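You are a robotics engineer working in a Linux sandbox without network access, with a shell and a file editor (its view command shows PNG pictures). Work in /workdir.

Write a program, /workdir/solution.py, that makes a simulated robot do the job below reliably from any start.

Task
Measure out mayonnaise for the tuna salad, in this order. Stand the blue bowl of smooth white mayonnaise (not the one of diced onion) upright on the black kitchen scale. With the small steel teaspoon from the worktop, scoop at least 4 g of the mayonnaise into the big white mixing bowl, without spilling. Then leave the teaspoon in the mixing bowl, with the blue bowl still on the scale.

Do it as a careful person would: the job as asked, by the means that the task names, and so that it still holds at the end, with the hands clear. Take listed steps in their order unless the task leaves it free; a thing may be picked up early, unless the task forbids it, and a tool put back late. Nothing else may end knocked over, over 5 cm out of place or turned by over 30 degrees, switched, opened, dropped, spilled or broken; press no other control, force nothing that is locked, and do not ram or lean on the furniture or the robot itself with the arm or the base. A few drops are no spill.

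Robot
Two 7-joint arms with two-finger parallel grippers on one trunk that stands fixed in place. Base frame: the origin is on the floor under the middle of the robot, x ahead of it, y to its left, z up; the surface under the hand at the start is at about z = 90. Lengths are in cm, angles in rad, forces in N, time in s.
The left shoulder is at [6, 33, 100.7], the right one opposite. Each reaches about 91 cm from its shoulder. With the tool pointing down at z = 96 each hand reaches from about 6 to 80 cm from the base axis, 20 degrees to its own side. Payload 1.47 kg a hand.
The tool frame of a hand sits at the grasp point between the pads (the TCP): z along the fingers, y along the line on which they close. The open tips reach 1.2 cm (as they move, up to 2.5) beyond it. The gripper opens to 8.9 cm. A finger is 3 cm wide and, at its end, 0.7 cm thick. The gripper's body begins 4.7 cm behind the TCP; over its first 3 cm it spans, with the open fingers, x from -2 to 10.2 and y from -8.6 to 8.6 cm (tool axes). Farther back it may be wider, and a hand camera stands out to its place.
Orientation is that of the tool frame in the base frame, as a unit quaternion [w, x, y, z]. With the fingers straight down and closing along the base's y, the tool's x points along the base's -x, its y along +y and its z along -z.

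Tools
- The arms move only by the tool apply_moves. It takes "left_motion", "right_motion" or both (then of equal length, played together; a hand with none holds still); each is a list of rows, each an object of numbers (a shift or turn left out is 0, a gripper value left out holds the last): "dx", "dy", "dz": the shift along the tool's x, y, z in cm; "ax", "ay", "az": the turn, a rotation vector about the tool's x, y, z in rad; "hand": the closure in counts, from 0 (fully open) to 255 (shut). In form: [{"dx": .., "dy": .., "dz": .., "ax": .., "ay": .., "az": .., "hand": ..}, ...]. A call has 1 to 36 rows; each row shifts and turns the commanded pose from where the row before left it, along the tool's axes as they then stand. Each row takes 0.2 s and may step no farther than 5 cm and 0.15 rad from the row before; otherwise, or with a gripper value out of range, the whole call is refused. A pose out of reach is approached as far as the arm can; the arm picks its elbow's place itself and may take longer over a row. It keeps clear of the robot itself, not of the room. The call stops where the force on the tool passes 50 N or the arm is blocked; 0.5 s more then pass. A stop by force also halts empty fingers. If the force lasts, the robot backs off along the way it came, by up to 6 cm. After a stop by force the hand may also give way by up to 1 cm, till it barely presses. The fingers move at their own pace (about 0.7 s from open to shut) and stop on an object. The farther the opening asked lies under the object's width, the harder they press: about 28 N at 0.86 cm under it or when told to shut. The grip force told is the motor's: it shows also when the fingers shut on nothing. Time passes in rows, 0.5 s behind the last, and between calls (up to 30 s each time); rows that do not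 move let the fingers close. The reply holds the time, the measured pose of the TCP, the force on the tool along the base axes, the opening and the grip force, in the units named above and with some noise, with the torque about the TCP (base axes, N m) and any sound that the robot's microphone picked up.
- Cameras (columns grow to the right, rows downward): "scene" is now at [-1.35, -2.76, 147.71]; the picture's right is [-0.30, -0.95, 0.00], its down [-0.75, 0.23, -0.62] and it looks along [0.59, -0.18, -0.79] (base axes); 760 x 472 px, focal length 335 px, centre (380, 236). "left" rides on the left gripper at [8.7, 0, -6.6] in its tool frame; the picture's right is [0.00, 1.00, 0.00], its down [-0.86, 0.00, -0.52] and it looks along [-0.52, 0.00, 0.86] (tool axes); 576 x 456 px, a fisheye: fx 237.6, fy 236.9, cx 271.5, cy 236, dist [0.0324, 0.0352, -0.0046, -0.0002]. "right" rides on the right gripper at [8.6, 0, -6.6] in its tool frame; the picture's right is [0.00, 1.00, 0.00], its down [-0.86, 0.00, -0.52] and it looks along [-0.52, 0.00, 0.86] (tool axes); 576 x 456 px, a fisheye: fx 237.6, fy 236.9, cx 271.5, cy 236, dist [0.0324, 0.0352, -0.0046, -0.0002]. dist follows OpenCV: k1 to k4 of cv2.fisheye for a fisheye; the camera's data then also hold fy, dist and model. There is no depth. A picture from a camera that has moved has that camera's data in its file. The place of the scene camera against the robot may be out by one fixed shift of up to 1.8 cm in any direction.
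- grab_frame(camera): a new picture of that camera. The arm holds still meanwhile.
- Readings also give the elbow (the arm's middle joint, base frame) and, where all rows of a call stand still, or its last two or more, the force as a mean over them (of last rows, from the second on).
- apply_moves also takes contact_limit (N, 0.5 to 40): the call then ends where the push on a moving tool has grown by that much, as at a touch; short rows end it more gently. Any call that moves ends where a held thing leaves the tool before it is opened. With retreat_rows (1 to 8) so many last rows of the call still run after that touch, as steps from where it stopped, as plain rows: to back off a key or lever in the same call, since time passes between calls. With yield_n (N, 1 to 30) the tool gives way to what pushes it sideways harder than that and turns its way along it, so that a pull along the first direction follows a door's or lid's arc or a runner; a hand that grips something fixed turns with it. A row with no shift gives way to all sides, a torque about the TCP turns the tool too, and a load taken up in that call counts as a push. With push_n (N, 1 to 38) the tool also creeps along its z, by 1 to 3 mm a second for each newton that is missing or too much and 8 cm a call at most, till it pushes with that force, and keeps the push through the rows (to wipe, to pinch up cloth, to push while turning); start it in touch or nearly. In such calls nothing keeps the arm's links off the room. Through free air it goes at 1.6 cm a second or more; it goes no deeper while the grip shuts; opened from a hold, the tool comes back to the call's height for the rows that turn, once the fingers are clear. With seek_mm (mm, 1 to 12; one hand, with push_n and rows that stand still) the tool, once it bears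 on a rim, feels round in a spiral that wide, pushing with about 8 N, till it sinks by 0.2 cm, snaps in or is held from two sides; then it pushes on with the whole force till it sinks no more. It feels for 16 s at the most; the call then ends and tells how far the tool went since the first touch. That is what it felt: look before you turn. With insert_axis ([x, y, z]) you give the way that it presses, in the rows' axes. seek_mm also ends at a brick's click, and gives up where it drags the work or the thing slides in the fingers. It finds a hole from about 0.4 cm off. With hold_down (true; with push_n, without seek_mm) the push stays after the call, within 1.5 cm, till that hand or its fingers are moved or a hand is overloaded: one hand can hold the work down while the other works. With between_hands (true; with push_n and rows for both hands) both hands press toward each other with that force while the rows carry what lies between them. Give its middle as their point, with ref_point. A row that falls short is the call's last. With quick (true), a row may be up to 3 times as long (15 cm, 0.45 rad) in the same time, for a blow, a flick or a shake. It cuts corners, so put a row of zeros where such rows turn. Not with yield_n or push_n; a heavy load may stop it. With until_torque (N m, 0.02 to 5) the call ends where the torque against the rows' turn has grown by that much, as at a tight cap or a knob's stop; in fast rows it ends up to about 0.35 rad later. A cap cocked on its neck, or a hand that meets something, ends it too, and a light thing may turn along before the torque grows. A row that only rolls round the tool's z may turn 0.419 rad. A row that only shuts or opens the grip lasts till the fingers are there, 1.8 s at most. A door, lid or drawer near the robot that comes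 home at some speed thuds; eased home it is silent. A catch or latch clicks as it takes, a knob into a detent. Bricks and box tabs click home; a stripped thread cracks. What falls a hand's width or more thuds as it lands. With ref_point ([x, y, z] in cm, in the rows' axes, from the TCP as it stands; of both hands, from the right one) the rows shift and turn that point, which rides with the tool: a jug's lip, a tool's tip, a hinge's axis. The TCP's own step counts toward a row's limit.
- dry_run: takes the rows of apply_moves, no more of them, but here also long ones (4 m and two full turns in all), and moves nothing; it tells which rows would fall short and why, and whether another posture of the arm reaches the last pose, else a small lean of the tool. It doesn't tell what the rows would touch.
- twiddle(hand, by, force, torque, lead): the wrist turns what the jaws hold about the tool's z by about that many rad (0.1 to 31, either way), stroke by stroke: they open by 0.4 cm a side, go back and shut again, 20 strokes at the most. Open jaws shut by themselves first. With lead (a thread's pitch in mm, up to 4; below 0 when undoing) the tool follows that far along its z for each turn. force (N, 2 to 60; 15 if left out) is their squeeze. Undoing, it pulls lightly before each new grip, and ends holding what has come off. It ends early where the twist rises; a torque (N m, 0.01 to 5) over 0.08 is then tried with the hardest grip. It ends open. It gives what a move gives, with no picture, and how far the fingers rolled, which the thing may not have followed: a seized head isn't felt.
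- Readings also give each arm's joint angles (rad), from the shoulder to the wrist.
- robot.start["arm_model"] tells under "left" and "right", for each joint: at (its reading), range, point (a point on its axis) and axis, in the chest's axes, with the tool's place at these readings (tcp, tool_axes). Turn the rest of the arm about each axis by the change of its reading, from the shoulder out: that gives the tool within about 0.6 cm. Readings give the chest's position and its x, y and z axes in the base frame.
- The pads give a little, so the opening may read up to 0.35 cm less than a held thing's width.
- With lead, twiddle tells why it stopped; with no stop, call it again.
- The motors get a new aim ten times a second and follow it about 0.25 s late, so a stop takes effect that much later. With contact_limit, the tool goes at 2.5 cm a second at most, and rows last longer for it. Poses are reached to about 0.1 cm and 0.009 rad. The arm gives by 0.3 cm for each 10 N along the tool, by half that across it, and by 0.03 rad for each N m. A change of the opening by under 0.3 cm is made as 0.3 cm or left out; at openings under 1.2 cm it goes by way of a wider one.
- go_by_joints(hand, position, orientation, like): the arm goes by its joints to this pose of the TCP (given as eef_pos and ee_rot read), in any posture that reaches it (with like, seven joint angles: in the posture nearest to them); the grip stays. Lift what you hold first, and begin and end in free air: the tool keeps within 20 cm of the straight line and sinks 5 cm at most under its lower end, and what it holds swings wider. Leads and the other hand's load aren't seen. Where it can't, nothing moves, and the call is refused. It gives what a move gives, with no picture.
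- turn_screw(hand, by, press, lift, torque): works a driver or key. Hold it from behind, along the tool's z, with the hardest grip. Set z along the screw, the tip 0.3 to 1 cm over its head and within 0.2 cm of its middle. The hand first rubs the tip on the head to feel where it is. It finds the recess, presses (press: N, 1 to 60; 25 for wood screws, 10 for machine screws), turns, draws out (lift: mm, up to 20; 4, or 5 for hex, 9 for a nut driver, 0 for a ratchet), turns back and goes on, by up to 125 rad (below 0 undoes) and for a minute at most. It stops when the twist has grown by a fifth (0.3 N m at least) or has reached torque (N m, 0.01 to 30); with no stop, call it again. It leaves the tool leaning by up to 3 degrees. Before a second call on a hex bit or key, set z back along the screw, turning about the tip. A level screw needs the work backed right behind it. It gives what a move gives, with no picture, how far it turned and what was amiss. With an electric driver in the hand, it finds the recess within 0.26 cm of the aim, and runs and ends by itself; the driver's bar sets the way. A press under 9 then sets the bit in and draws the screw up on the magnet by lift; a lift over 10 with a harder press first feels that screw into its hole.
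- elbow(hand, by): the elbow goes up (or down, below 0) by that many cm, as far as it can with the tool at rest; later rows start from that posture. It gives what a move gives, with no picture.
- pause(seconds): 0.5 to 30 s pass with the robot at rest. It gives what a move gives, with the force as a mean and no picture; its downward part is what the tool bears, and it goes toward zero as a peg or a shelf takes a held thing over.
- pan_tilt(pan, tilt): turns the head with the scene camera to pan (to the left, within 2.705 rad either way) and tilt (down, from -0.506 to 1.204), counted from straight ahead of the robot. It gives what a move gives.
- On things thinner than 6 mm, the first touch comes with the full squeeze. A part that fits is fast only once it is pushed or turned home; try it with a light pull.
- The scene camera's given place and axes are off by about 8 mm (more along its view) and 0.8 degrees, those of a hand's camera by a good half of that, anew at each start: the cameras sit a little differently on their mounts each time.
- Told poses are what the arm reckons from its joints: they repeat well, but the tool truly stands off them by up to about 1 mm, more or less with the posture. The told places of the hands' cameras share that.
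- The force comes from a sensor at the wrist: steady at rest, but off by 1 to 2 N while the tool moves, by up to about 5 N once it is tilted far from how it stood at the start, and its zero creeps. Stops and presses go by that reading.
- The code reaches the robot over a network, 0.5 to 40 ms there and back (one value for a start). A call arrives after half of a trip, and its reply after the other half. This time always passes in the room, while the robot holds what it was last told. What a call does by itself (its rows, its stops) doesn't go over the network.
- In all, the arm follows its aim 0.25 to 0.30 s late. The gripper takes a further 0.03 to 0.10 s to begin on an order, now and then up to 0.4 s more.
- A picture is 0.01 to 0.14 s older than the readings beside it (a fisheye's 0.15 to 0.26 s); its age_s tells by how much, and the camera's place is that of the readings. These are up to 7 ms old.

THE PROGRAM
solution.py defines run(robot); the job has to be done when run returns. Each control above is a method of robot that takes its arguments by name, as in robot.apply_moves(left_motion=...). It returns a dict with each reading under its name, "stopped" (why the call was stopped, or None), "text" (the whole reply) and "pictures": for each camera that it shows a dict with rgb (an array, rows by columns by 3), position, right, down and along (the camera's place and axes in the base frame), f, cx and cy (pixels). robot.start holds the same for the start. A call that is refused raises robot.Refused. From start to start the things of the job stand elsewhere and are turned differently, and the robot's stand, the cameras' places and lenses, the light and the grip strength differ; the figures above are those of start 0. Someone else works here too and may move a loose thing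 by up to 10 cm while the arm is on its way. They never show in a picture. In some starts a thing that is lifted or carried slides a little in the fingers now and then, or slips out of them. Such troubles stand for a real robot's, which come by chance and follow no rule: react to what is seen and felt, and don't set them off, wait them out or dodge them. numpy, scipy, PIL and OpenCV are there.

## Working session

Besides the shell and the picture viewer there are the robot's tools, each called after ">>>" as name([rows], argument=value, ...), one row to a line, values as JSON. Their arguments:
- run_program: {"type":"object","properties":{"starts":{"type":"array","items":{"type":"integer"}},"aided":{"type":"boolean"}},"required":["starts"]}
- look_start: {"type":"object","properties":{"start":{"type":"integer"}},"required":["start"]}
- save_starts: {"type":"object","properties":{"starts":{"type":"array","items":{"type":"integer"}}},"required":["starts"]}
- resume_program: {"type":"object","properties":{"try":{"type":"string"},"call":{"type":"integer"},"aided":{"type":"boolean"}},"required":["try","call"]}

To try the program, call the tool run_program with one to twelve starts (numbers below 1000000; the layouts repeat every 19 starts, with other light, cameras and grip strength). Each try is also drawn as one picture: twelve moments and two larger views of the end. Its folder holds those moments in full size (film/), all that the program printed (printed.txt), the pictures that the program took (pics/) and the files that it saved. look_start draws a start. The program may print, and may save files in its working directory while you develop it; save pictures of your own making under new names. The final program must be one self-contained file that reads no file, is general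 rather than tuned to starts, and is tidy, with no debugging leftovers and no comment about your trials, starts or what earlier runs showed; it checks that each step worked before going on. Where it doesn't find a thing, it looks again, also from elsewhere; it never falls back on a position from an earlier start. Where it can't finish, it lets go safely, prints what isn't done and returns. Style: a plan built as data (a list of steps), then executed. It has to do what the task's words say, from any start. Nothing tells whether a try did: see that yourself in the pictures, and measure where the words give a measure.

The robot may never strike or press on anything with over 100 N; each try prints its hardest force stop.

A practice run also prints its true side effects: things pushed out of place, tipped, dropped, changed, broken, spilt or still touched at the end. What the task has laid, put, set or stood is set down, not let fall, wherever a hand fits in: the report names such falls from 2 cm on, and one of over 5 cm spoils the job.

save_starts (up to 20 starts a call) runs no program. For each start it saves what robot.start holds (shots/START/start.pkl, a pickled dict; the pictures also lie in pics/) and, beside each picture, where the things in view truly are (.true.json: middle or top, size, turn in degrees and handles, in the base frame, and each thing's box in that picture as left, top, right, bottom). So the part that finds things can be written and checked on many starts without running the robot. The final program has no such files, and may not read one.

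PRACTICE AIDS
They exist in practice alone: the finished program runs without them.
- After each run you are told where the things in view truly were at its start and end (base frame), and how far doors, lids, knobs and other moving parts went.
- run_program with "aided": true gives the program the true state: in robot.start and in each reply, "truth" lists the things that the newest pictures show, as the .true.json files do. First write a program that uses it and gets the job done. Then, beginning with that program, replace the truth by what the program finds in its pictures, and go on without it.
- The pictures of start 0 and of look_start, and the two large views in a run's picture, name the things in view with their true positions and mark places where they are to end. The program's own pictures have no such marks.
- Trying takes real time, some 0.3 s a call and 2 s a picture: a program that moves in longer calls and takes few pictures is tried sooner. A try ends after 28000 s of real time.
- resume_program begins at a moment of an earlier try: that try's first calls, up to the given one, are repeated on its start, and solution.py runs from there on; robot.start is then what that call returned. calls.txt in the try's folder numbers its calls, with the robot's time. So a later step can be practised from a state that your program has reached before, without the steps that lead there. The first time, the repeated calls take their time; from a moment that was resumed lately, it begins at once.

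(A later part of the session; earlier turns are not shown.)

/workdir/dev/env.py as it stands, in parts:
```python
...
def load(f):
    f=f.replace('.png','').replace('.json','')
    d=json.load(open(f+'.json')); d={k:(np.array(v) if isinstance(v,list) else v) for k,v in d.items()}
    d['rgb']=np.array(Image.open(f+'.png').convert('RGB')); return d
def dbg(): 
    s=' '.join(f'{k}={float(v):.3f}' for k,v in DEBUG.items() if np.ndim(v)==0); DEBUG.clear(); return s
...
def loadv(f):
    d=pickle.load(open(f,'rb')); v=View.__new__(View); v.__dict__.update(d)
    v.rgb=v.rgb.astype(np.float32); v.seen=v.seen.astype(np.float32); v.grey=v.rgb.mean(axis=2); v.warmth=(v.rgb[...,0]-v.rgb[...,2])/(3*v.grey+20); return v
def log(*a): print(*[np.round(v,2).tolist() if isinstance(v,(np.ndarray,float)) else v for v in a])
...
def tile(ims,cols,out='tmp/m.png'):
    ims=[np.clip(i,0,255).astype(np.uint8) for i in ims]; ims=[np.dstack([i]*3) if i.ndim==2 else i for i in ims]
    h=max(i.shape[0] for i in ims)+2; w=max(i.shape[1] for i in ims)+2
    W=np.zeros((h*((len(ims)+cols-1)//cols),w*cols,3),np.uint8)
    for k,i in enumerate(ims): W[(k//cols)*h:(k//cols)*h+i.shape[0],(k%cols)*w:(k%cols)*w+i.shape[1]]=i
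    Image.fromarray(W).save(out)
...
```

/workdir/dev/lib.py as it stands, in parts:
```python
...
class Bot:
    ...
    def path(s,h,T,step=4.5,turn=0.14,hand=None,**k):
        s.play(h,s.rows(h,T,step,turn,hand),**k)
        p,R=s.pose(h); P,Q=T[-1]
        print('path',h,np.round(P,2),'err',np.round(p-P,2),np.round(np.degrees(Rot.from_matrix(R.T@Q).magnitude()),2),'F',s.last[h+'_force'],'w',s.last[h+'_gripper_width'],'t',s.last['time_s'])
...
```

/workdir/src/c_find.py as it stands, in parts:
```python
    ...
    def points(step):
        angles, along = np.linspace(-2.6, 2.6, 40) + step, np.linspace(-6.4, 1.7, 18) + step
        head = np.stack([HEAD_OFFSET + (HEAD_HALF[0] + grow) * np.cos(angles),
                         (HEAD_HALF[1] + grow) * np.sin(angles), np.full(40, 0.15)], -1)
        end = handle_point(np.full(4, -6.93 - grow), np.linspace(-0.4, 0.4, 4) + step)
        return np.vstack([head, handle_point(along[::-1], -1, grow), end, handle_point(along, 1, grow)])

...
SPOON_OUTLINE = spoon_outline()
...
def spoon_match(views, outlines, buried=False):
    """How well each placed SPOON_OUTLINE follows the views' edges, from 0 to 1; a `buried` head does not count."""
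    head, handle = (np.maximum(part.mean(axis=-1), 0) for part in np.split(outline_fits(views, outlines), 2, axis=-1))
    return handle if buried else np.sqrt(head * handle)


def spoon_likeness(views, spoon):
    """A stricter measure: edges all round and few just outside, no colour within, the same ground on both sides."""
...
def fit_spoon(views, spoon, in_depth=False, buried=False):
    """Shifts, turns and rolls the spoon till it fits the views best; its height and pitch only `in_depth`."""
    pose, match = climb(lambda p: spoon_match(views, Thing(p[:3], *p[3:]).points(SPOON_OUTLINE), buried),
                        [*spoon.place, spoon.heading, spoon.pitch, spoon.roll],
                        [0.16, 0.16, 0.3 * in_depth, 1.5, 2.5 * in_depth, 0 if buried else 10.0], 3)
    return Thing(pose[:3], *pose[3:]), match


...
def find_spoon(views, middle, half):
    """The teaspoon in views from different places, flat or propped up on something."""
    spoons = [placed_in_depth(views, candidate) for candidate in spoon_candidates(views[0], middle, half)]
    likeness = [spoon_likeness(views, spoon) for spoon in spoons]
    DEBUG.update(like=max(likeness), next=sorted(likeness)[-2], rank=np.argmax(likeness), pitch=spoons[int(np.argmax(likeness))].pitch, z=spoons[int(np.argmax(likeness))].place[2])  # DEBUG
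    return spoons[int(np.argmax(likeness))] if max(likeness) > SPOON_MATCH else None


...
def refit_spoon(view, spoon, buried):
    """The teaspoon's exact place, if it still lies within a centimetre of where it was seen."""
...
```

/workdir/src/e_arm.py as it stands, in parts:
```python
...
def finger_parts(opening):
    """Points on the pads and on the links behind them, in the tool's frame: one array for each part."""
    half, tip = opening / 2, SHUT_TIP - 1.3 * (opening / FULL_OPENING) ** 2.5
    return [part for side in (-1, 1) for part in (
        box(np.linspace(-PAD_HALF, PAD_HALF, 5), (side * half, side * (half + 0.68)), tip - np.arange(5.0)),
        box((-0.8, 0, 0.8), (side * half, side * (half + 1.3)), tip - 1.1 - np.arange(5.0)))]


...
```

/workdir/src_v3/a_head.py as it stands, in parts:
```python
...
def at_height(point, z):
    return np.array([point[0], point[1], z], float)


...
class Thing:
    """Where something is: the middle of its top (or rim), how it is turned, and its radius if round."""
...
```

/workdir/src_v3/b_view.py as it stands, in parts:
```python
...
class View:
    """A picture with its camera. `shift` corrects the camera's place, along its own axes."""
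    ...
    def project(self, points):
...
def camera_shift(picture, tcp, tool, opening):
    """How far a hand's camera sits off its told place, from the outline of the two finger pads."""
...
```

```bash
cd /workdir && cat src/b_view.py src/c_find.py
```

```text
# ---------------------------------------------------------------------------- pictures

class View:
    """A picture with its camera. `shift` corrects the camera's place, along its own axes."""

    def __init__(self, picture, shift=(0.0, 0.0, 0.0)):
        self.rgb = np.asarray(picture["rgb"], np.float32)
        self.axes = np.array([picture["right"], picture["down"], picture["along"]], float)
        self.position = np.asarray(picture["position"], float) + np.asarray(shift) @ self.axes
        self.focal = np.array([picture["f"], picture.get("fy", picture["f"])], float)
        self.centre = np.array([picture["cx"], picture["cy"]], float)
        self.fisheye = picture["dist"] if picture.get("model") == "fisheye" else None
        self.grey = self.rgb.mean(axis=2)
        self.warmth = (self.rgb[..., 0] - self.rgb[..., 2]) / (3 * self.grey + 20)
        self.seen = np.ones(self.grey.shape, np.float32)
        if self.fisheye is not None:
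            rows, columns = np.indices(self.grey.shape)
            self.seen[np.hypot(columns - self.centre[0], rows - self.centre[1]) > 1.17 * self.focal[0]] = 0

    def project(self, points):
        local = (np.asarray(points, float) - self.position) @ self.axes.T
        if self.fisheye is None:
            scale = 1 / np.maximum(local[..., 2], 1e-3)
        else:
            off_axis = np.hypot(local[..., 0], local[..., 1]) + 1e-9
            angle = np.arctan2(off_axis, local[..., 2])
            scale = angle * np.polyval([*self.fisheye[::-1], 1.0], angle ** 2) / off_axis
        return (self.centre + self.focal * local[..., :2] * scale[..., None]).astype(np.float32)

    def sample(self, image, points):
        """The image's values at a list or a grid of points in space."""
        pixels = self.project(points)
        values = cv2.remap(image, pixels.reshape(-1, pixels.shape[-2], 2), None, cv2.INTER_LINEAR)
        return values.reshape(pixels.shape[:-1] + image.shape[2:])

    def hide(self, corners):
        """Marks what lies behind the convex body with these corners as not seen."""
        outline = cv2.convexHull(np.clip(self.project(corners), -4000, 4000).astype(np.int32))
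        cv2.fillConvexPoly(self.seen, outline, 0)

    def foreign(self):
        """0 where the picture has the worktop's warm colour, up to 1 where it is grey or cold."""
        warm = self.warmth[(self.warmth > 0.18) & (self.seen > 0)]
        usual = np.median(warm) if warm.size else 0.4
        return np.clip(1.15 - 1.3 * self.warmth / usual, 0, 1).astype(np.float32)

    def contrast(self, image, inner, outer):
        """Mean step of the image across an outline, given as pairs of points on its two sides."""
        pairs = np.stack([inner, outer])
        weight = self.sample(self.seen, pairs).min(axis=0)
        values = self.sample(image, pairs)
        return float((weight * (values[0] - values[1])).sum() / max(weight.sum(), 0.4 * len(weight)))

    @cached_property
    def edges(self):
        field = edge_field(self.rgb)
        return np.dstack([field.real, field.imag]) * self.seen[..., None]

    def follows(self, points, ahead):
        """How well the picture's edges run along an outline, from -1 to 1 for each of its points.

        `ahead` holds for each point one a little farther along the outline.
        """
        step = self.project(ahead) - self.project(points)
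        doubled = 2 * np.arctan2(step[..., 1], step[..., 0])
        edges = self.sample(self.edges, points)
        return edges[..., 0] * np.cos(doubled) - edges[..., 1] * np.sin(doubled)


def edge_field(rgb):
    """Edges as complex numbers: the angle is twice that of the normal, the size nears 1 where they stand out."""
    light = np.sqrt(rgb + 8)
    squared = ((cv2.Scharr(light, -1, 0, 1) + 1j * cv2.Scharr(light, -1, 1, 0)) ** 2).sum(axis=2)
    clutter = cv2.GaussianBlur(np.sqrt(np.abs(squared)), (0, 0), 12) ** 2
    return (squared / (np.abs(squared) + 0.5 * clutter + 100)).astype(np.complex64)


def plan_grid(middle, half, cell):
    """A level grid of points; rows run along x, columns along y."""
    half = np.broadcast_to(half, 2)
    x, y = (cell * np.arange(-round(h / cell), round(h / cell) + 1) for h in half)
    return np.asarray(middle, float) + np.stack(np.meshgrid(x, y, [0.0], indexing="ij"), -1)[:, :, 0]


def within(grid, middle, half):
    return (np.abs(grid - middle)[..., :2] <= half).all(axis=-1)


def stencil(half, cell, heading=0.0):
    """Coordinates along and across `heading` for the cells of a square filter."""
    cells = plan_grid(np.zeros(3), half, cell)
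    return cells @ towards(heading), cells @ towards(heading + 90)


def mean_under(plan, mask):
    return cv2.filter2D(plan, -1, (mask / mask.sum()).astype(np.float32), borderType=cv2.BORDER_CONSTANT)


def mean_seen(plan, seen, mask):
    """Like mean_under, over what is seen; it fades where much is hidden."""
    return mean_under(plan * seen, mask) / np.maximum(mean_under(seen, mask), 0.6)


def peak(scores):
    return np.unravel_index(np.argmax(scores), scores.shape)


def camera_shift(picture, tcp, tool, opening):
    """How far a hand's camera sits off its told place, from the outline of the two finger pads."""
    view = View(picture)
    light = np.sqrt(np.clip(view.rgb.max(axis=2), 30, 130))

    def outline(grow):
        points = []
        for side in (-1, 1):
            inner, outer, tip = side * opening / 2, side * (opening / 2 + 0.65), 1.2 + grow
            points += [np.linspace((-1.2, inner, tip), (1.2, inner, tip), 14),
                       np.linspace((-1.5 - 2 * grow, inner, -2.0), (-1.5 - 2 * grow, inner, 0.8), 14),
                       np.linspace((1.4, inner + side * 0.15, tip), (1.4, outer - side * 0.15, tip), 10),
                       np.linspace((1.5, outer + side * grow, -0.6), (1.5, outer + side * grow, 0.9), 14)]
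        return tcp + np.vstack(points) @ tool.T

    def fit(band):
        outside, inside = outline(band), outline(-band)
        return lambda shift: view.contrast(light, outside - shift @ view.axes, inside - shift @ view.axes)

    shift = max((np.array(s) for s in product(np.arange(-1.2, 1.3, 0.3), repeat=3)), key=fit(0.25))
    shift, _ = climb(fit(0.2), shift, [0.15] * 3, 2)
    return climb(fit(0.08), shift, [0.06] * 3, 3)


# ---------------------------------------------------------------------------- finding things
# Each finder searches one view within `half` of `middle` and returns a Thing, or None.

def find_mayonnaise(view, middle, half, smooth):
    """A blue rim round a white filling, `smooth` unless scooped from; `middle` is at the height of the rim."""
    cell = 0.25
    grid = plan_grid(middle, np.add(half, 5), cell)
    seen = view.sample(view.seen, grid)
    radius = np.hypot(*stencil(4.5, cell))
    white, warmth = view.sample(view.rgb.min(axis=2), grid), view.sample(view.warmth, grid)
    filling, rim = radius < 2.2, np.abs(radius - 3.85) < 0.25
    brightness = mean_seen(white, seen, filling)
    grain = mean_seen(np.abs(white - cv2.GaussianBlur(white, (0, 0), 1.5)), seen, filling) / (brightness + 10)
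    blueness = mean_seen(np.clip(warmth, -0.06, 0.06), seen, filling) - mean_seen(warmth, seen, rim)
    score = within(grid, middle, half) * np.clip(blueness, 0, 0.3) * brightness / 255 * np.exp(-(smooth * grain / 0.035) ** 2)
    if score.max() < 0.035:
        return None
    rough = grid[peak(score)]
    blue = np.clip(-view.warmth, -0.05, 0.12)

    def fit(xy):
        centre = at_height(xy, rough[2])
        return view.contrast(blue, *(centre + ellipse(r, r) for r in (MAYO_RADIUS - 0.2, MAYO_RADIUS + 0.15)))

    best, _ = climb(fit, rough[:2], [0.1, 0.1], 3)
    DEBUG.update(score=score.max(), grain=grain[peak(score)], bright=brightness[peak(score)], blue=blueness[peak(score)], second=(score * (apart(grid, rough) > 4)).max(), edge=_)  # DEBUG
    return Thing(at_height(best, rough[2]), radius=MAYO_RADIUS)


def find_mixing_bowl(view, middle, half):
    """A big, light, colourless disc with the worktop round it."""
    cell, rim = 0.5, WORKTOP + MIXING_HEIGHT
    grid = plan_grid(at_height(middle, rim), np.add(half, 14), cell)
    foreign = view.foreign()
    pale = foreign * np.clip((view.grey - 35) / 35, 0, 1) * np.clip(2.5 - 5 * np.ptp(view.rgb, axis=2) / (view.grey + 10), 0, 1)
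    radius = np.hypot(*stencil(14, cell))
    seen = view.sample(view.seen, grid)
    inside, around = radius < MIXING_RADIUS - 0.3, np.abs(radius - MIXING_RADIUS - 1.5) < 1.2
    score = mean_seen(view.sample(pale, grid), seen, inside) ** 3 * mean_seen(view.sample(1 - foreign, grid), seen, around)
    if score.max() < 0.25:
        return None
    rough = grid[peak(score)]
    outward = ellipse(1, 1, 120)
    sight = view.position - (rough + MIXING_RADIUS * outward)
    outward = outward[(outward * sight).sum(axis=1) < 0.4 * sight[:, 2]]

    def fit(xy):
        centre = at_height(xy, rim - 0.2)
        return sum(view.contrast(pale, centre + (MIXING_RADIUS - band) * outward,
                                 centre + (MIXING_RADIUS + band) * outward) for band in (0.15, 0.4, 0.9))

    best, _ = climb(fit, rough[:2], [0.4, 0.4], 4)
    DEBUG.update(score=score.max(), second=(score * (apart(grid, rough) > 10)).max(), edge=_)  # DEBUG
    return Thing(at_height(best, rim), radius=MIXING_RADIUS)


def find_scale(view, middle, half, heading=None):
    """A black plate on the worktop; its heading runs from the display to the pan and may be known roughly."""
    cell, top = 0.5, WORKTOP + SCALE_HEIGHT
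    grid = plan_grid(at_height(middle, top), np.add(half, 16), cell)
    foreign = view.foreign()
    seen = view.sample(view.seen, grid)
    black = view.sample(foreign * np.clip((110 - view.grey) / 40, 0.3, 1), grid)
    bare = view.sample(1 - foreign, grid)
    found = []
    for angle in np.arange(-90, 90, 10) if heading is None else heading + np.arange(-30, 31, 10):
        along, across = stencil(16, cell, angle)
        beyond = np.maximum(np.abs(along) - SCALE_HALF[0], np.abs(across) - SCALE_HALF[1])
        border, around = np.abs(beyond + 2) < 1.8, np.abs(beyond - 1.5) < 1
        score = mean_seen(black, seen, border) ** 2 * mean_seen(bare, seen, around)
        found.append((score.max(), *grid[peak(score)][:2], angle))
    score, *rough = max(found)
    if score < 0.25:
        return None

    def fit(pose):
        plate = Thing(at_height(pose, top), pose[2])
        edge = plate.points(rectangle(*SCALE_HALF))
        outward = plate.points(rectangle(*np.add(SCALE_HALF, 1))) - edge
        edge[(outward * (view.position - edge)).sum(axis=1) > 0, 2] -= SCALE_HEIGHT - 0.5
        return sum(view.contrast(foreign, edge - band * outward, edge + band * outward) for band in (0.2, 0.7))

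    best, _ = climb(fit, rough, [0.4, 0.4, 3.0], 4)
    DEBUG.update(score=score, edge=_)  # DEBUG
    if heading is not None:
        return Thing(at_height(best, top), best[2])
    window = plan_grid((DISPLAY_OFFSET, 0, 0), DISPLAY_HALF, 0.2)
    green = view.rgb[..., 1] - (view.rgb[..., 0] + view.rgb[..., 2]) / 2
    return max((Thing(at_height(best, top), wrap(best[2] + flip)) for flip in (0, 180)),
               key=lambda plate: view.sample(green, plate.points(window)).mean())


def ridge(plan, stretch, across):
    """By how much a thin strip stands out against the ground on both of its sides."""
    left, strip, right = (mean_under(plan, stretch & (np.abs(across - aside) < 0.35)) for aside in (-1.0, 0, 1.0))
    return np.clip(strip - np.maximum(left, right), 0, 1)


def glimpse_spoon(view, middle, half):
    """Steel of a teaspoon's shape and length on the bare worktop; this works from afar."""
    cell = 0.25
    grid = plan_grid(at_height(middle, WORKTOP + SPOON_MIDDLE), np.add(half, 9), cell)
    steel = view.sample(view.foreign() * view.seen, grid)
    searched = within(grid, middle, half)
    found = []
    for heading in range(0, 360, 6):
        along, across = stencil(9.5, cell, heading)
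        oval = np.hypot((along - HEAD_OFFSET) / HEAD_HALF[0], across / HEAD_HALF[1])
        head = mean_under(steel, oval < 0.9) - mean_under(steel, (np.abs(oval - 1.45) < 0.2) & (along > 2.5))
        neck, handle, beyond = (ridge(steel, np.abs(along - at) < length / 2, across)
                                for at, length in ((-0.6, 4.0), (-4.6, 4.0), (-8.6, 1.6)))
        beside = mean_under(steel, (np.abs(along - 1) < 6) & (np.abs(np.abs(across) - 2.6) < 0.8))
        score = searched * head * np.sqrt(neck * handle) * (1 - beyond) * (1 - beside) ** 2
        found.append((score.max(), *grid[peak(score)][:2], heading))
    score, *rough = max(found)
    DEBUG.update(score=score, second=max([f[0] for f in found if apart(f[1:3], rough[:2]) > 8] + [0]))  # DEBUG
    return Thing(at_height(rough, grid[0, 0, 2]), wrap(rough[2])) if score > 0.11 else None


def find_dishes(views, middle, half):
    """The small round dishes near `middle`: rims on which views from different places agree."""
    cell, radii = 0.15, np.arange(2.9, 6.5, 0.15)
    level = plan_grid(at_height(middle, 0), np.add(half, 7), cell)
    offsets = np.fft.ifftshift((level - at_height(middle, 0)) @ np.array([1, 1j, 0]))
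    rings = [np.exp(-((np.abs(offsets) - radius) / cell) ** 2) for radius in radii]
    rings = [np.fft.fft2(ring * np.exp(-2j * np.angle(offsets)) / ring.sum()) for ring in rings]
    heights = WORKTOP + np.arange(1.4, 7.3, 0.4)
    scores = np.zeros((len(radii), *level.shape[:2]), np.float32)
    tops = np.zeros_like(scores)
    for height in heights:
        grid = level + height * UP
        edges = sum(edge_field(view.sample(view.rgb, grid)) * view.sample(view.seen, grid) for view in views)
        spectrum = np.fft.fft2(edges / len(views))
        for index, ring in enumerate(rings):
            score = np.fft.ifft2(spectrum * ring).real
            tops[index][score > scores[index]] = height
            scores[index] = np.maximum(scores[index], score)
    dishes = []
    while scores.max() > 0.3:
        index, row, column = peak(scores)
        nearby = scores[:, max(row - 1, 0):row + 2, max(column - 1, 0):column + 2].max(axis=(1, 2))
        outermost = max(i for i in range(index, min(index + 4, len(radii))) if nearby[i] >= 0.8 * nearby[index])
        dishes.append(Thing(at_height(level[row, column], tops[index, row, column]), radius=radii[outermost]))
        dishes[-1].heading = scores.max()  # DEBUG
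        scores[apart(level, dishes[-1].place) < 0.5 * (radii[:, None, None] + dishes[-1].radius)] = 0
    return dishes


def dollop_area(view, mixing):
    """How many square cm of the mixing bowl's bottom are covered with something creamy."""
    cell = 0.1
    grid = plan_grid(at_height(mixing.place, WORKTOP + MIXING_FLOOR + 0.5), 7.0, cell)
    seen = cv2.erode(view.sample(view.seen, grid), np.ones((5, 5))) > 0.9
    plan = cv2.GaussianBlur(view.sample(view.rgb, grid), (0, 0), 2)
    yellow = plan @ np.float32([-0.35, 1.0, -0.65]) / (plan.mean(axis=2) + 10)
    bottom = seen & (apart(grid, mixing.place) < 6.5)
    creamy = bottom & (yellow > np.percentile(yellow[bottom], 35) + 0.02) if bottom.any() else bottom
    DEBUG.update(yellow=yellow, creamy=creamy)  # DEBUG
    return ndimage.binary_opening(creamy, iterations=5).sum() * cell ** 2


# ---------------------------------------------------------------------------- the teaspoon's shape

def handle_point(along, side=0, grow=0.0):
    """A point on the handle's middle line or on one of its edges, in the spoon's own frame."""
    return np.stack([along, side * (np.interp(along, (-5.5, -2, 1.7), (0.4, 0.28, 0.14)) + grow),
                     np.interp(along, (-6.9, -3, 0, 2), (-0.59, 0.11, 0.48, 0.32))], -1)


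def spoon_outline(grow=0.0):
    """Forty points round the head and forty round the handle, and the same a little farther along."""
    def points(step):
        angles, along = np.linspace(-2.6, 2.6, 40) + step, np.linspace(-6.4, 1.7, 18) + step
        head = np.stack([HEAD_OFFSET + (HEAD_HALF[0] + grow) * np.cos(angles),
                         (HEAD_HALF[1] + grow) * np.sin(angles), np.full(40, 0.15)], -1)
        end = handle_point(np.full(4, -6.93 - grow), np.linspace(-0.4, 0.4, 4) + step)
        return np.vstack([head, handle_point(along[::-1], -1, grow), end, handle_point(along, 1, grow)])

    return np.stack([points(0.0), points(0.04)])


SPOON_OUTLINE = spoon_outline()
SPOON_HEAD = np.array([HEAD_OFFSET, 0.0, -0.3])
SPOON_MATCH, HANDLE_MATCH = 0.25, 0.4


def outline_fits(views, outlines):
    outlines = np.asarray(outlines)
    return np.mean([view.follows(outlines[..., 0, :, :], outlines[..., 1, :, :]) for view in views], axis=0)


def spoon_match(views, outlines, buried=False):
    """How well each placed SPOON_OUTLINE follows the views' edges, from 0 to 1; a `buried` head does not count."""
    head, handle = (np.maximum(part.mean(axis=-1), 0) for part in np.split(outline_fits(views, outlines), 2, axis=-1))
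    return handle if buried else np.sqrt(head * handle)


def spoon_likeness(views, spoon):
    """A stricter measure: edges all round and few just outside, no colour within, the same ground on both sides."""
    on, outside = outline_fits(views, spoon.points([SPOON_OUTLINE, spoon_outline(0.6)])).reshape(2, 8, 10).mean(axis=2)
    steel, ground = (np.array([view.sample(view.rgb, spoon.points(local)) for view in views])
                     for local in (handle_point(np.linspace(-6, 6, 25)), spoon_outline(0.9)[0].reshape(2, 40, 3)))
    colour = np.median(np.ptp(steel, axis=-1) / (steel.max(axis=-1) + 15))
    opposite = ground[:, :, ::-1]
    unlike = np.median(np.abs(ground - opposite).sum(axis=-1) / ((ground + opposite).sum(axis=-1) + 60))
    edges = np.exp(np.log(np.maximum(on - np.maximum(outside, 0) / 2, 0.02)).mean())
    return edges * np.clip(1.7 - 3 * colour, 0, 1) * np.clip(1.5 - 6 * unlike, 0, 1)


def best_spoon(views, spoons, buried=False):
    return spoons[int(np.argmax(spoon_match(views, [spoon.points(SPOON_OUTLINE) for spoon in spoons], buried)))]


def fit_spoon(views, spoon, in_depth=False, buried=False):
    """Shifts, turns and rolls the spoon till it fits the views best; its height and pitch only `in_depth`."""
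    pose, match = climb(lambda p: spoon_match(views, Thing(p[:3], *p[3:]).points(SPOON_OUTLINE), buried),
                        [*spoon.place, spoon.heading, spoon.pitch, spoon.roll],
                        [0.16, 0.16, 0.3 * in_depth, 1.5, 2.5 * in_depth, 0 if buried else 10.0], 3)
    return Thing(pose[:3], *pose[3:]), match


def spoon_candidates(view, middle, half, count=6):
    """The most spoon-like outlines in one view from above, whatever they lie on; their heights are vague."""
    cell = 0.18
    level = plan_grid(at_height(middle, 0), half + 8, cell)
    heights = WORKTOP + np.array([0.8, 2.4, 4.0, 5.6])
    spectra = np.array([np.fft.fft2(edge_field(view.sample(view.rgb, level + height * UP))
                                    * view.sample(view.seen, level + height * UP)) for height in heights])
    searched = within(level, middle, half)
    found = []
    for heading in range(0, 360, 3):
        points, ahead = Thing(np.zeros(3), heading).points(SPOON_OUTLINE)
        doubled_normals = -np.exp(2j * np.angle((ahead - points) @ np.array([1, 1j, 0])))
        score = searched
        for part in np.split(np.arange(80), (20, 40)):
            kernel = np.zeros(level.shape[:2], np.complex64)
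            np.add.at(kernel, tuple(-np.round(points[part, :2] / cell).astype(int).T), doubled_normals[part].conj())
            score = score * np.maximum(np.fft.ifft2(spectra * np.fft.fft2(kernel)).real, 0)
        layer, row, column = peak(score)
        found.append((score.max(), Thing(level[row, column] + heights[layer] * UP, heading)))
    candidates = []
    for _, spoon in sorted(found, key=lambda pair: -pair[0]):
        if all(apart(spoon.place, other.place) > 2.5 or abs(wrap(spoon.heading - other.heading)) > 20 for other in candidates):
            candidates.append(spoon)
    return candidates[:count]


def placed_in_depth(views, candidate):
    """Gives a candidate from the first view the height and pitch on which all views agree."""
    head = candidate.points((HEAD_OFFSET, 0, 0))
    sight = (views[0].position - head) / np.linalg.norm(views[0].position - head)
    spoons = []
    for height, slope in product(WORKTOP + np.arange(0.5, 8.6, 0.3), np.arange(-0.9, 0.91, 0.04)):
        axis = towards(candidate.heading) + slope * sight
        axis /= np.linalg.norm(axis)
        place = head + sight * (height - head[2]) / sight[2] - HEAD_OFFSET * axis
        spoons.append(Thing(place, bearing(axis), np.degrees(np.arcsin(axis[2]))))
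    return fit_spoon(views, best_spoon(views, spoons), in_depth=True)[0]


def find_spoon(views, middle, half):
    """The teaspoon in views from different places, flat or propped up on something."""
    spoons = [placed_in_depth(views, candidate) for candidate in spoon_candidates(views[0], middle, half)]
    likeness = [spoon_likeness(views, spoon) for spoon in spoons]
    DEBUG.update(like=max(likeness), next=sorted(likeness)[-2], rank=np.argmax(likeness), pitch=spoons[int(np.argmax(likeness))].pitch, z=spoons[int(np.argmax(likeness))].place[2])  # DEBUG
    return spoons[int(np.argmax(likeness))] if max(likeness) > SPOON_MATCH else None


def find_buried_spoon(views, bowl):
    """The teaspoon by its handle alone, as it leans on the blue bowl's rim with its head in the mayonnaise."""
    spoons = []
    for azimuth, swing, (rest, pitch) in product(range(0, 360, 2), np.arange(-21, 22, 1.5), ((-0.9, -27), (0.1, -35))):
        spoon = Thing(bowl.place - (MAYO_RADIUS - 0.3) * towards(azimuth), wrap(azimuth + swing), pitch)
        spoons.append(replace(spoon, place=spoon.points(-handle_point(rest))))
    spoon, match = fit_spoon(views, best_spoon(views, spoons, buried=True), in_depth=True, buried=True)
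    DEBUG.update(buried=match)  # DEBUG
    return spoon if match > HANDLE_MATCH else None


def refit_spoon(view, spoon, buried):
    """The teaspoon's exact place, if it still lies within a centimetre of where it was seen."""
    nearby = [replace(spoon, place=spoon.place + shift, heading=spoon.heading + swing)
              for shift in plan_grid(np.zeros(3), 0.8, 0.16).reshape(-1, 3) for swing in (-3, -1.5, 0, 1.5, 3)]
    spoon, match = fit_spoon([view], best_spoon([view], nearby, buried), buried=buried)
    DEBUG.update(match=match)  # DEBUG
    return spoon if match > SPOON_MATCH else None


@dataclass
class Hold:
    """How the spoon sits in the hand: its head in the tool's frame, and the tool's axes when it lies level."""
    head: np.ndarray
    level: np.ndarray

    @classmethod
    def of(cls, spoon, tcp, tool):
        return cls((spoon.points(SPOON_HEAD) - tcp) @ tool, spoon.axes @ tool)

    @property
    def lean(self):
        return np.degrees(np.arctan2(self.level[0, 2], -self.level[2, 2]))

    def in_tool(self, local):
        return self.head + (local - SPOON_HEAD) @ self.level

    def lying(self, tcp, tool):
        """The spoon's place and direction with the tool at this pose."""
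        axis = tool @ self.level[0]
        return Thing(tcp + tool @ self.in_tool(np.zeros(3)), bearing(axis), np.degrees(np.arcsin(axis[2])))

    def pose(self, head_place, heading, dip=0.0, spin=0.0):
        """The tool's pose for the head at a place, dipped from level, and spun round the tool's axis."""
        dip = dip if spin else max(dip, self.lean - FLATTEST_LEAN)
        tool = turn("z", heading) @ turn("y", dip) @ self.level @ turn("z", spin)
        return head_place - tool @ self.head, tool

    def slid(self, along, dip, swing=0.0, up=0.0, aside=0.0):
        """The hold after the spoon has shifted and has turned about the pads."""
        level = Thing(np.zeros(3), swing, -dip).axes @ self.level
        return Hold(PAD_CORNER + (self.level @ (self.head - PAD_CORNER) + (along, aside, up)) @ level, level)

    def followed(self, view, tcp, tool):
        """The hold that the hand's own camera shows now; of two that fit alike, the one that has slid less."""
        def match(slides):
            outlines = [tcp + self.slid(*slide).in_tool(SPOON_OUTLINE) @ tool.T for slide in slides]
            return spoon_match([view], outlines) - np.abs(slides) @ (0.04, 0.002, 0.004, 0.08, 0.04)

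        slides = np.array(list(product(np.linspace(-1.8, 1.8, 25), np.arange(-12, 37, 2), (-1.2, 0, 1.2), [0], [0])))
        slide, value = climb(lambda one: match([one])[0], slides[np.argmax(match(slides))], [0.1, 1.2, 0.6, 0.1, 0.06], 2)
        log('   hold', slide, value, match([np.zeros(5)])[0], self.slid(*slide).head, self.slid(*slide).lean)  # DEBUG
        return self.slid(*slide) if value > SPOON_MATCH else self
```

```bash
cd /workdir && cat dev/t6.py dev/env.py dev/show.py; python3 dev/show.py 031_start18 3 0.8 10 11 12
```

```text
import sys,re
args=sys.argv[1:]
exec(open('/workdir/dev/env.py').read())
from multiprocessing import Pool
if os.environ.get('EF'):
    A,B,SG=map(float,os.environ['EF'].split(','))
    def edge_field(rgb):
        light = np.sqrt(rgb + 8)
        squared = ((cv2.Scharr(light, -1, 0, 1) + 1j * cv2.Scharr(light, -1, 1, 0)) ** 2).sum(axis=2)
        st=np.abs(squared).astype(np.float32)
        return (squared / (st + A*cv2.GaussianBlur(np.sqrt(st),(0,0),SG)**2 + B)).astype(np.complex64)
cases=[]
for d in sorted(sum([glob.glob('runs/'+a) for a in args],[])):
    vs=[];n=0
    for l in open(d+'/log.txt'):
        m=re.search(r'\[(v\d+_\w+)\]',l)
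        if m: vs.append(m[1])
        if l.startswith('find spoon'): cases.append((d,vs[-3:]))
def one(c):
    cv2.setNumThreads(1)
    d,ns=c; V=[loadv(f'{d}/{n}.pkl') for n in ns]
    t=[o for v in V for o in v.truth or [] if o['name']=='teaspoon']
    sp=[placed_in_depth(V,c) for c in spoon_candidates(V[0],V[0].position,13.0)]
    L=np.array([spoon_likeness(V,s) for s in sp])
    ok=np.array([bool(t) and apart(s.place,t[0]['centre'])<1.5 and abs(wrap(s.heading-t[0]['yaw']))<12 for s in sp])
    o=f'{d[5:]} {ns[0][:4]} false {L[~ok].max():.2f}'
    if ok.any():
        s=sp[np.argmax(L*ok)]; o+=f' true {L[ok].max():.2f} rank {np.argmax(L*ok)} err {np.round(s.place-t[0]["centre"],1).tolist()} p{s.pitch:.0f} r{s.roll:.0f} tilt {t[0]["tilt"]}'
        fl,m=fit_spoon(V,Thing(at_height(s.place,90.8),s.heading)); o+=f' flat/free {m/spoon_match(V,s.points(SPOON_OUTLINE)):.2f} r{fl.roll:.0f}'
    elif t and within(np.array(t[0]['centre']),V[0].position,13): o+=' MISSED'
    return o
for o in Pool(os.cpu_count()).map(one,cases): print(o)
import glob,pickle,json,time,sys,os
DEBUG={}
for f in sorted(glob.glob('/workdir/src/*.py')): exec(compile(open(f).read(),f,'exec'))
from PIL import Image
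def load(f):
    f=f.replace('.png','').replace('.json','')
    d=json.load(open(f+'.json')); d={k:(np.array(v) if isinstance(v,list) else v) for k,v in d.items()}
    d['rgb']=np.array(Image.open(f+'.png').convert('RGB')); return d
def dbg(): 
    s=' '.join(f'{k}={float(v):.3f}' for k,v in DEBUG.items() if np.ndim(v)==0); DEBUG.clear(); return s
def shift_of(start,h):
    s=pickle.load(open(f'/workdir/shots/{start}/start.pkl','rb'))
    q=s[h+'_ee_rot']; R=Rotation.from_quat([*q[1:],q[0]]).as_matrix()
    return camera_shift(s['pictures'][h],np.array(s[h+'_eef_pos']),R,s[h+'_gripper_width'])[0]
def truths(d):
    T={}
    for c in ('scene','left','right'):
        for o in json.load(open(f'{d}/pics/000_{c}.true.json'))['things']: T[o['name']]=o
    return T
def loadv(f):
    d=pickle.load(open(f,'rb')); v=View.__new__(View); v.__dict__.update(d)
    v.rgb=v.rgb.astype(np.float32); v.seen=v.seen.astype(np.float32); v.grey=v.rgb.mean(axis=2); v.warmth=(v.rgb[...,0]-v.rgb[...,2])/(3*v.grey+20); return v
def log(*a): print(*[np.round(v,2).tolist() if isinstance(v,(np.ndarray,float)) else v for v in a])
def keep(*a): pass
def tile(ims,cols,out='tmp/m.png'):
    ims=[np.clip(i,0,255).astype(np.uint8) for i in ims]; ims=[np.dstack([i]*3) if i.ndim==2 else i for i in ims]
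    h=max(i.shape[0] for i in ims)+2; w=max(i.shape[1] for i in ims)+2
    W=np.zeros((h*((len(ims)+cols-1)//cols),w*cols,3),np.uint8)
    for k,i in enumerate(ims): W[(k//cols)*h:(k//cols)*h+i.shape[0],(k%cols)*w:(k%cols)*w+i.shape[1]]=i
    Image.fromarray(W).save(out)
def remask(v):
    v.seen[:]=1; rows, columns = np.indices(v.grey.shape)
    v.seen[np.hypot(columns - v.centre[0], rows - v.centre[1]) > 1.17 * v.focal[0]] = 0
    for part in finger_parts(v.opening)+linkage_parts(v.opening): v.hide(v.tcp+part@v.tool.T)
    v.seen[int(v.project(v.tcp + v.tool @ PALM_EDGE)[1]):] = 0
    return v
class FakeRobot:
    class Refused(Exception): pass
    def __init__(s,start): s.start=pickle.load(open(f'/workdir/shots/{start}/start.pkl','rb'))
def fake_arm(side,start=11):
    r=FakeRobot(start); return Arm(r,side,dict(r.start),{})
# show.py rundir cols scale n1 n2 ... [m]  -> tmp/m.png ; m = tint mask
import sys
args=sys.argv[1:]
exec(open('/workdir/dev/env.py').read())
d,cols,sc=args[0],int(args[1]),float(args[2]); m='m' in args
ims=[]
for n in args[3:]:
    if n=='m': continue
    f=glob.glob(f'/workdir/runs/{d}/v{int(n):03d}_*.pkl')[0]; v=loadv(f); im=v.rgb.copy()
    if m: im[...,0]+=(1-v.seen)*70
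    im=np.clip(cv2.resize(im,None,fx=sc,fy=sc,interpolation=cv2.INTER_AREA if sc<1 else cv2.INTER_CUBIC),0,255).astype(np.uint8)
    cv2.putText(im,n,(3,15),0,0.5,(0,255,0),1); ims.append(im)
tile(ims,cols)
```

View /workdir/tmp/m.png

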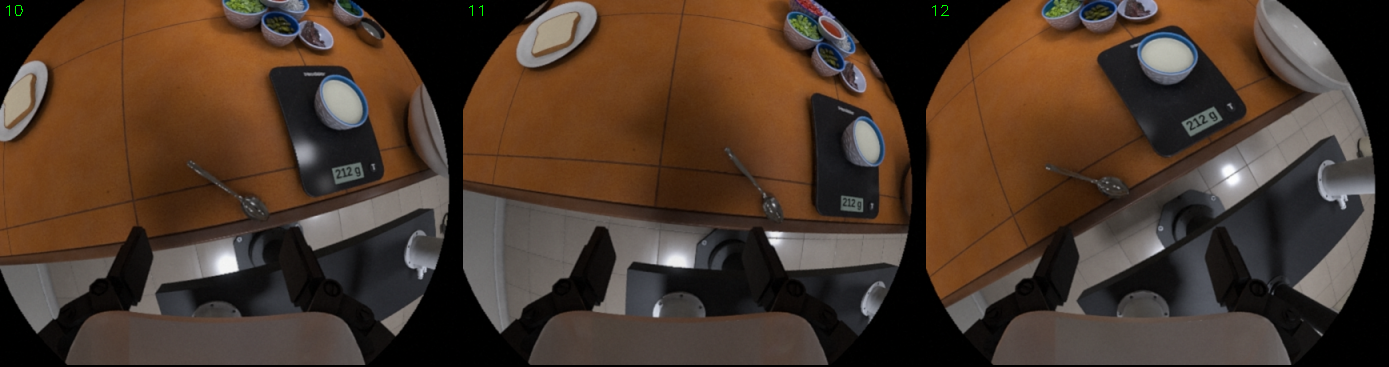

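```bash
cd /workdir && grep -H calib runs/*/log.txt | awk -F'[/:]' '{print $2, $4}' | sort -t t -k3 -n | awk '{$1=gensub(/.*_/,"",1,$1); print}' | sort -u | head -70; grep 'find spoon' runs/028_start18/log.txt | head -3; grep 'find spoon' runs/031_start18/log.txt | cut -c1-100
cat > tmp/a.py <<'E'
exec(open('/workdir/dev/env.py').read())
V=[loadv(f'runs/031_start18/v{n:03d}_left.pkl') for n in (10,11,12)]
t=[o for o in V[0].truth if o['name']=='teaspoon'][0]; print(t)
T=Thing(np.array(t['centre']),t['yaw'])
ims=[]
for v in V:
    s=refit_spoon(v,Thing(at_height(T.place,90.8),T.heading),False); print(np.round(v.position,1), np.round(s.place-T.place,2), s.heading, dbg())
    c=v.project(T.place); k=4; x0,y0=int(c[0])-70,int(c[1])-60
    im=cv2.resize(v.rgb[y0:y0+120,x0:x0+140]*1.5,None,fx=k,fy=k,interpolation=cv2.INTER_CUBIC)
    for p in v.project(T.points(SPOON_OUTLINE[0])): cv2.circle(im,(int((p[0]-x0+.5)*k),int((p[1]-y0+.5)*k)),1,(0,255,0),-1)
    ims.append(im)
tile(ims,3)
fl,m=fit_spoon(V,T); print(fl.place,fl.heading,m,spoon_likeness(V,fl))
s=find_spoon(V,T.place,13); print(s.place,s.pitch,spoon_match(V,s.points(SPOON_OUTLINE)))
E
python3 tmp/a.py
```

```text
start0 calib left [0.17, 0.32, -0.16] 4.03
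start0 calib right [0.0, -0.63, 0.63] 3.85
start0 calib right [0.0, -0.63, 0.65] 3.86
start0 calib right [0.02, -0.63, 0.63] 3.85
start0 calib right [0.03, -0.63, 0.63] 3.87
start1 calib left [-0.42, 0.41, 0.0] 3.67
start1 calib left [-0.42, 0.42, 0.05] 3.61
start1 calib right [-0.04, -0.28, -0.1] 3.26
start1 calib right [-0.04, -0.31, -0.09] 3.28
start10 calib left [0.9, 0.17, -0.58] 3.13
start10 calib right [-0.21, 0.05, -0.28] 3.84
start11 calib left [0.09, -0.18, -0.13] 4.09
start11 calib left [0.3, -0.28, -0.16] 3.59
start11 calib left [0.3, -0.3, -0.18] 3.63
start11 calib left [0.32, -0.3, -0.21] 3.63
start11 calib right [0.39, 0.23, 0.62] 4.09
start11 calib right [0.39, 0.23, 0.65] 4.09
start11 calib right [0.39, 0.23, 0.66] 4.11
start11 calib right [0.41, 0.24, 0.66] 4.13
start11 calib right [0.42, 0.24, 0.68] 4.11
start11 calib right [0.5, 0.42, 0.74] 4.23
start12 calib left [0.17, 0.29, 0.74] 3.74
start12 calib right [0.11, -0.01, -0.42] 3.52
start13 calib left [0.03, 0.08, -0.12] 3.47
start13 calib right [-0.07, 0.03, 0.39] 3.46
start14 calib left [-0.37, 0.41, 0.71] 3.88
start14 calib right [-0.33, -0.1, 0.33] 3.69
start15 calib left [0.15, 0.26, 0.89] 3.68
start15 calib left [0.15, 0.27, 0.87] 3.72
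start15 calib right [0.24, -0.01, -0.06] 4.03
start15 calib right [0.27, -0.03, -0.06] 4.11
start16 calib left [0.18, 0.44, 0.47] 3.87
start16 calib right [0.0, -0.01, 0.74] 3.51
start17 calib left [-0.24, 0.02, 0.69] 3.78
start17 calib left [-0.24, 0.05, 0.71] 3.78
start17 calib right [-0.01, -0.49, 0.71] 3.52
start17 calib right [-0.04, -0.51, 0.68] 3.47
start18 calib left [-0.19, 0.17, 0.15] 2.06
start18 calib left [0.15, -0.06, -0.67] 3.11
start18 calib right [0.29, -0.01, -0.43] 3.79
start18 calib right [0.3, -0.06, -0.46] 3.88
start19 calib left [0.17, 0.27, 0.09] 3.69
start19 calib right [0.15, 0.14, 1.02] 3.95
start20 calib left [0.11, -0.19, -0.19] 3.48
start20 calib right [-0.54, -0.06, -0.24] 3.07
start22 calib left [0.06, 0.38, 0.14] 3.64
start22 calib right [-0.01, -0.37, 0.56] 3.44
start23 calib left [-0.63, 0.17, 0.26] 3.45
start23 calib right [0.35, 0.15, -0.33] 3.69
start3 calib left [0.42, 0.0, -0.58] 3.32
start3 calib right [-0.06, 0.45, 0.41] 3.46
start3 calib right [-0.09, 0.41, 0.39] 3.46
start4 calib left [0.12, -0.18, -0.22] 3.5
start4 calib right [-0.51, -0.12, 0.42] 3.96
start4 calib right [-0.52, -0.13, 0.42] 3.95
start5 calib left [-0.07, -0.01, 0.0] 2.78
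start5 calib right [0.05, 0.08, 0.47] 3.94
start6 calib left [-0.21, 0.26, -0.4] 3.46
start6 calib right [0.38, -0.06, 0.05] 3.87
start6 calib right [0.38, -0.06, 0.06] 3.88
start7 calib left [-0.06, 0.06, -0.27] 2.92
start7 calib right [0.03, 0.33, 0.65] 3.71
start8 calib left [0.09, -0.28, -0.31] 3.19
start8 calib left [0.09, -0.3, -0.31] 3.18
start8 calib right [-0.09, 0.93, 0.81] 2.09
start8 calib right [-0.1, 0.93, 0.78] 2.13
start9 calib left [0.2, -0.33, 1.13] 3.4
start9 calib right [-0.09, 0.27, -0.81] 3.83
find spoon <[36.69, 25.19, 90.56] h-137.3 p2> like=0.444 next=0.105 rank=1.000 pitch=2.378 z=90.559
find spoon <[41.75, 25.8, 90.81] h-139.2 p1> like=0.441 next=0.057 rank=0.000 pitch=1.414 z=90.812
find spoon <[41.57, 25.85, 90.59] h-137.9 p-1> like=0.539 next=0.056 rank=0.000 pitch=-1.129 z=90.591
find spoon <[36.54, 25.37, 88.41] h-138.2 p18> like=0.343 next=0.076 rank=1.000 pitch=17.678 z=88.40
find spoon <[36.67, 25.55, 89.44] h-137.4 p6> like=0.410 next=0.085 rank=1.000 pitch=5.917 z=89.442
find spoon <[36.5, 25.2, 87.83] h-137.9 p19> like=0.347 next=0.096 rank=2.000 pitch=19.250 z=87.829
find spoon <[36.76, 25.45, 88.0] h-135.9 p12> like=0.371 next=0.082 rank=3.000 pitch=12.205 z=87.996
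find spoon <[36.7, 25.63, 89.56] h-137.0 p1> like=0.426 next=0.097 rank=2.000 pitch=1.153 z=89.558
find spoon None like=0.215 next=0.064 rank=2.000 pitch=23.024 z=89.030
find spoon <[36.69, 25.43, 87.96] h-138.7 p22> like=0.311 next=0.166 rank=1.000 pitch=22.229 z=87.96
find spoon <[36.63, 25.59, 89.74] h-137.3 p1> like=0.462 next=0.083 rank=1.000 pitch=1.347 z=89.741
find spoon <[36.7, 25.56, 89.33] h-137.5 p6> like=0.414 next=0.147 rank=2.000 pitch=5.523 z=89.333
find spoon <[36.71, 25.6, 89.67] h-137.3 p1> like=0.446 next=0.138 rank=2.000 pitch=0.957 z=89.675
find spoon <[36.39, 25.1, 87.93] h-139.4 p29> like=0.307 next=0.097 rank=1.000 pitch=28.593 z=87.935
find spoon <[36.71, 25.61, 89.63] h-137.1 p1> like=0.439 next=0.063 rank=2.000 pitch=1.153 z=89.633
find spoon <[36.74, 25.61, 89.54] h-137.3 p1> like=0.421 next=0.095 rank=2.000 pitch=1.128 z=89.544
find spoon <[36.67, 25.58, 89.63] h-137.1 p2> like=0.476 next=0.090 rank=1.000 pitch=1.541 z=89.626
find spoon <[36.74, 25.65, 89.68] h-137.3 p2> like=0.467 next=0.090 rank=4.000 pitch=1.569 z=89.676
find spoon <[36.67, 25.59, 89.7] h-137.1 p2> like=0.474 next=0.095 rank=1.000 pitch=1.543 z=89.701
find spoon <[36.65, 25.51, 89.48] h-137.5 p6> like=0.432 next=0.113 rank=1.000 pitch=5.524 z=89.483
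{'name': 'teaspoon', 'centre': [36.8, 25.0, 90.7], 'size': [14.0, 2.9, 1.4], 'yaw': -138.0, 'tilt': 0, 'foot_top_z': [90.0, 91.4], 'handles': [[38.2, 26.3, 90.7]]}
[ 35.2  27.1 115.7] [-0.08  0.8   0.1 ] -137.25 match=0.438
[ 32.9  36.  115.7] [0.04 1.48 0.1 ] -135.375 match=0.487
[ 29.5  19.6 115.7] [-0.24  0.44  0.1 ] -137.625 match=0.512
[36.6  25.48 90.7 ] -138.0 0.35033983 0.22510292
[36.58988482 25.43367034 88.57290085] 16.091946627160915 0.43075588
```

View /workdir/tmp/m.png

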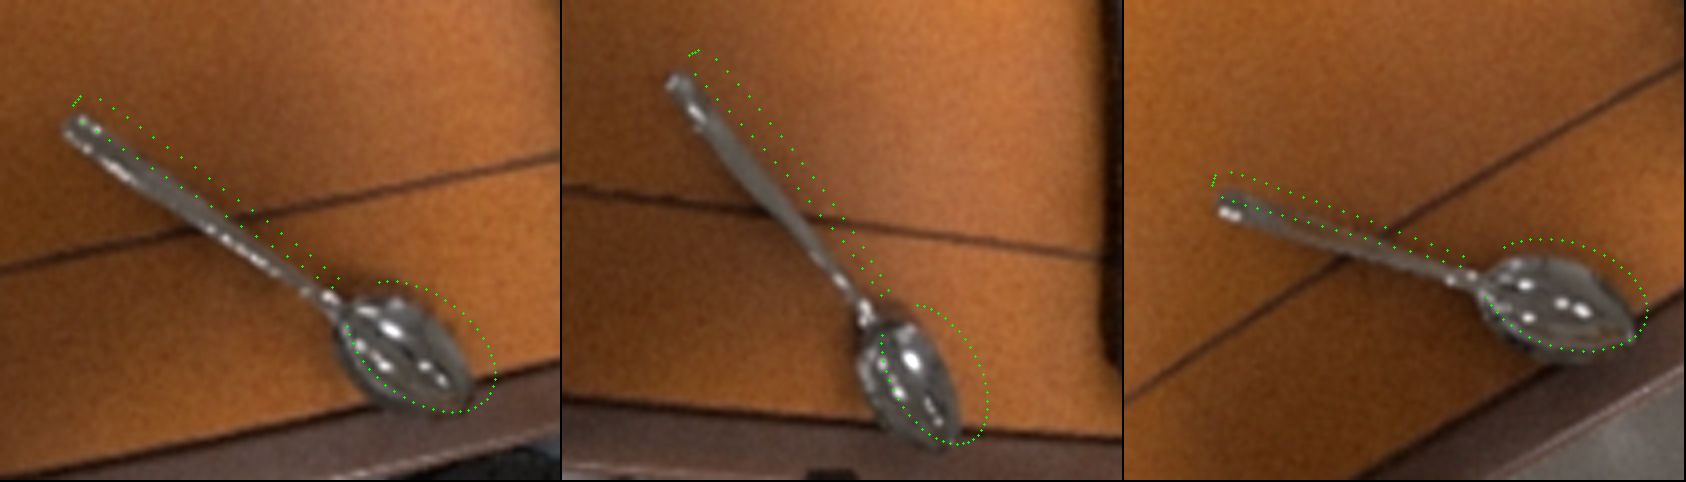

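```bash
cd /workdir; ls runs/031_start18 | grep -v pkl; ls runs/031_start18/pics | head -5; cat runs/031_start18/pics/$(ls runs/031_start18/pics | grep json | head -1); nproc; ls shots | wc -l
```

```text
calls.txt
film
film.png
log.txt
pics
printed.txt
solution.py
000_left.json
000_left.png
000_right.json
000_right.png
000_scene.json
{"position": [20.89, 12.62, 137.09], "right": [-0.0005, 1.0, 0.0007], "down": [0.8555, 0.0, 0.5178], "along": [0.5178, 0.0009, -0.8555], "f": 237.6, "cx": 271.5, "cy": 236.0, "fy": 236.9, "dist": [0.0324, 0.0352, -0.0046, -0.0002], "model": "fisheye", "age_s": 0.207}2
18
```

```bash
cd /workdir && ls runs/031_start18/pics | head -14; cat > dev/cal.py <<'E'
# calibration pictures of all runs: (name, picture, tcp, tool, opening)
def cal_cases(pattern='*'):
    out=[]
    for d in sorted(glob.glob('/workdir/runs/'+pattern)):
        if not os.path.exists(d+'/log.txt') or 'calib' not in open(d+'/log.txt').read(3000): continue
        for side in ('left','right'):
            fs=sorted(glob.glob(f'{d}/pics/*_{side}.png'))
            for k,f in enumerate(fs[:2]):
                p=load(f)
                A=np.array([p['right'],p['down'],p['along']])
                tool,tcp=pose_from_camera(p,side)
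                out.append((f'{os.path.basename(d)} {side} {k}',p,tcp,tool,8.89))
    return out
_s=pickle.load(open('/workdir/shots/11/start.pkl','rb'))
def pose_from_camera(p,side):
    q=_s[side+'_ee_rot']; R=Rotation.from_quat([*q[1:],q[0]]).as_matrix(); p0=_s['pictures'][side]
    A0=np.array([p0['right'],p0['down'],p0['along']]); M=A0@R; off=(np.array(p0['position'])-_s[side+'_eef_pos'])@R
    A=np.array([p['right'],p['down'],p['along']]); tool=A.T@M
    return tool,np.array(p['position'])-tool@off
E
cat > tmp/a.py <<'E'
exec(open('/workdir/dev/env.py').read()); exec(open('/workdir/dev/cal.py').read())
ims=[]
for pat in ('031_start18','028_start18','031_start8'):
  for name,p,tcp,tool,o in cal_cases(pat):
    sh,v=camera_shift(p,tcp,tool,o); print(name,np.round(tcp,2),np.round(sh,2),round(v,2))
    if ('18' in name and 'left' in name) or ('t8' in name and 'right' in name):
        V=View(p,sh); k=2; im=cv2.resize(np.sqrt(V.rgb[260:400,100:460])*20,None,fx=k,fy=k,interpolation=cv2.INTER_CUBIC)
        for part in finger_parts(o)[::2]:
            for q in V.project(tcp+part@tool.T): cv2.circle(im,(int((q[0]-100+.5)*k),int((q[1]-260+.5)*k)),1,(0,255,0),-1)
        cv2.putText(im,name+f' {v:.2f}',(3,15),0,0.5,(0,255,0),1); ims.append(im)
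tile(ims,2)
E
python3 tmp/a.py
```

```text
000_left.json
000_left.png
000_right.json
000_right.png
000_scene.json
000_scene.png
003_left.json
003_left.png
007_right.json
007_right.png
009_scene.json
009_scene.png
013_right.json
013_right.png
031_start18 left 0 [ 29.6   12.54 130.61] [ 0.02 -0.04 -0.7 ] 3.31
031_start18 left 1 [ 27.96  48.14 119.98] [ 0.03 -0.06 -0.72] 3.12
031_start18 right 0 [ 29.51 -12.44 128.87] [ 0.24  0.14 -0.37] 3.93
031_start18 right 1 [ 24.8  -49.83 119.98] [ 0.23  0.14 -0.39] 3.88
028_start18 left 0 [ 29.6   12.54 130.61] [ 0.02 -0.04 -0.7 ] 3.31
028_start18 left 1 [ 27.99  48.12 120.  ] [ 0.03 -0.06 -0.72] 3.11
028_start18 right 0 [ 29.51 -12.44 128.87] [ 0.24  0.14 -0.37] 3.93
028_start18 right 1 [ 24.85 -49.89 119.99] [ 0.23  0.14 -0.39] 3.88
031_start8 left 0 [ 35.37  16.62 125.18] [ 0.02 -0.13 -0.25] 3.16
031_start8 left 1 [ 27.81  47.99 120.05] [ 0.02 -0.12 -0.27] 3.19
031_start8 right 0 [ 37.04 -12.67 119.03] [-0.28  0.71  0.12] 3.83
031_start8 right 1 [ 25.03 -50.12 119.93] [-0.3   0.72  0.09] 3.39
```

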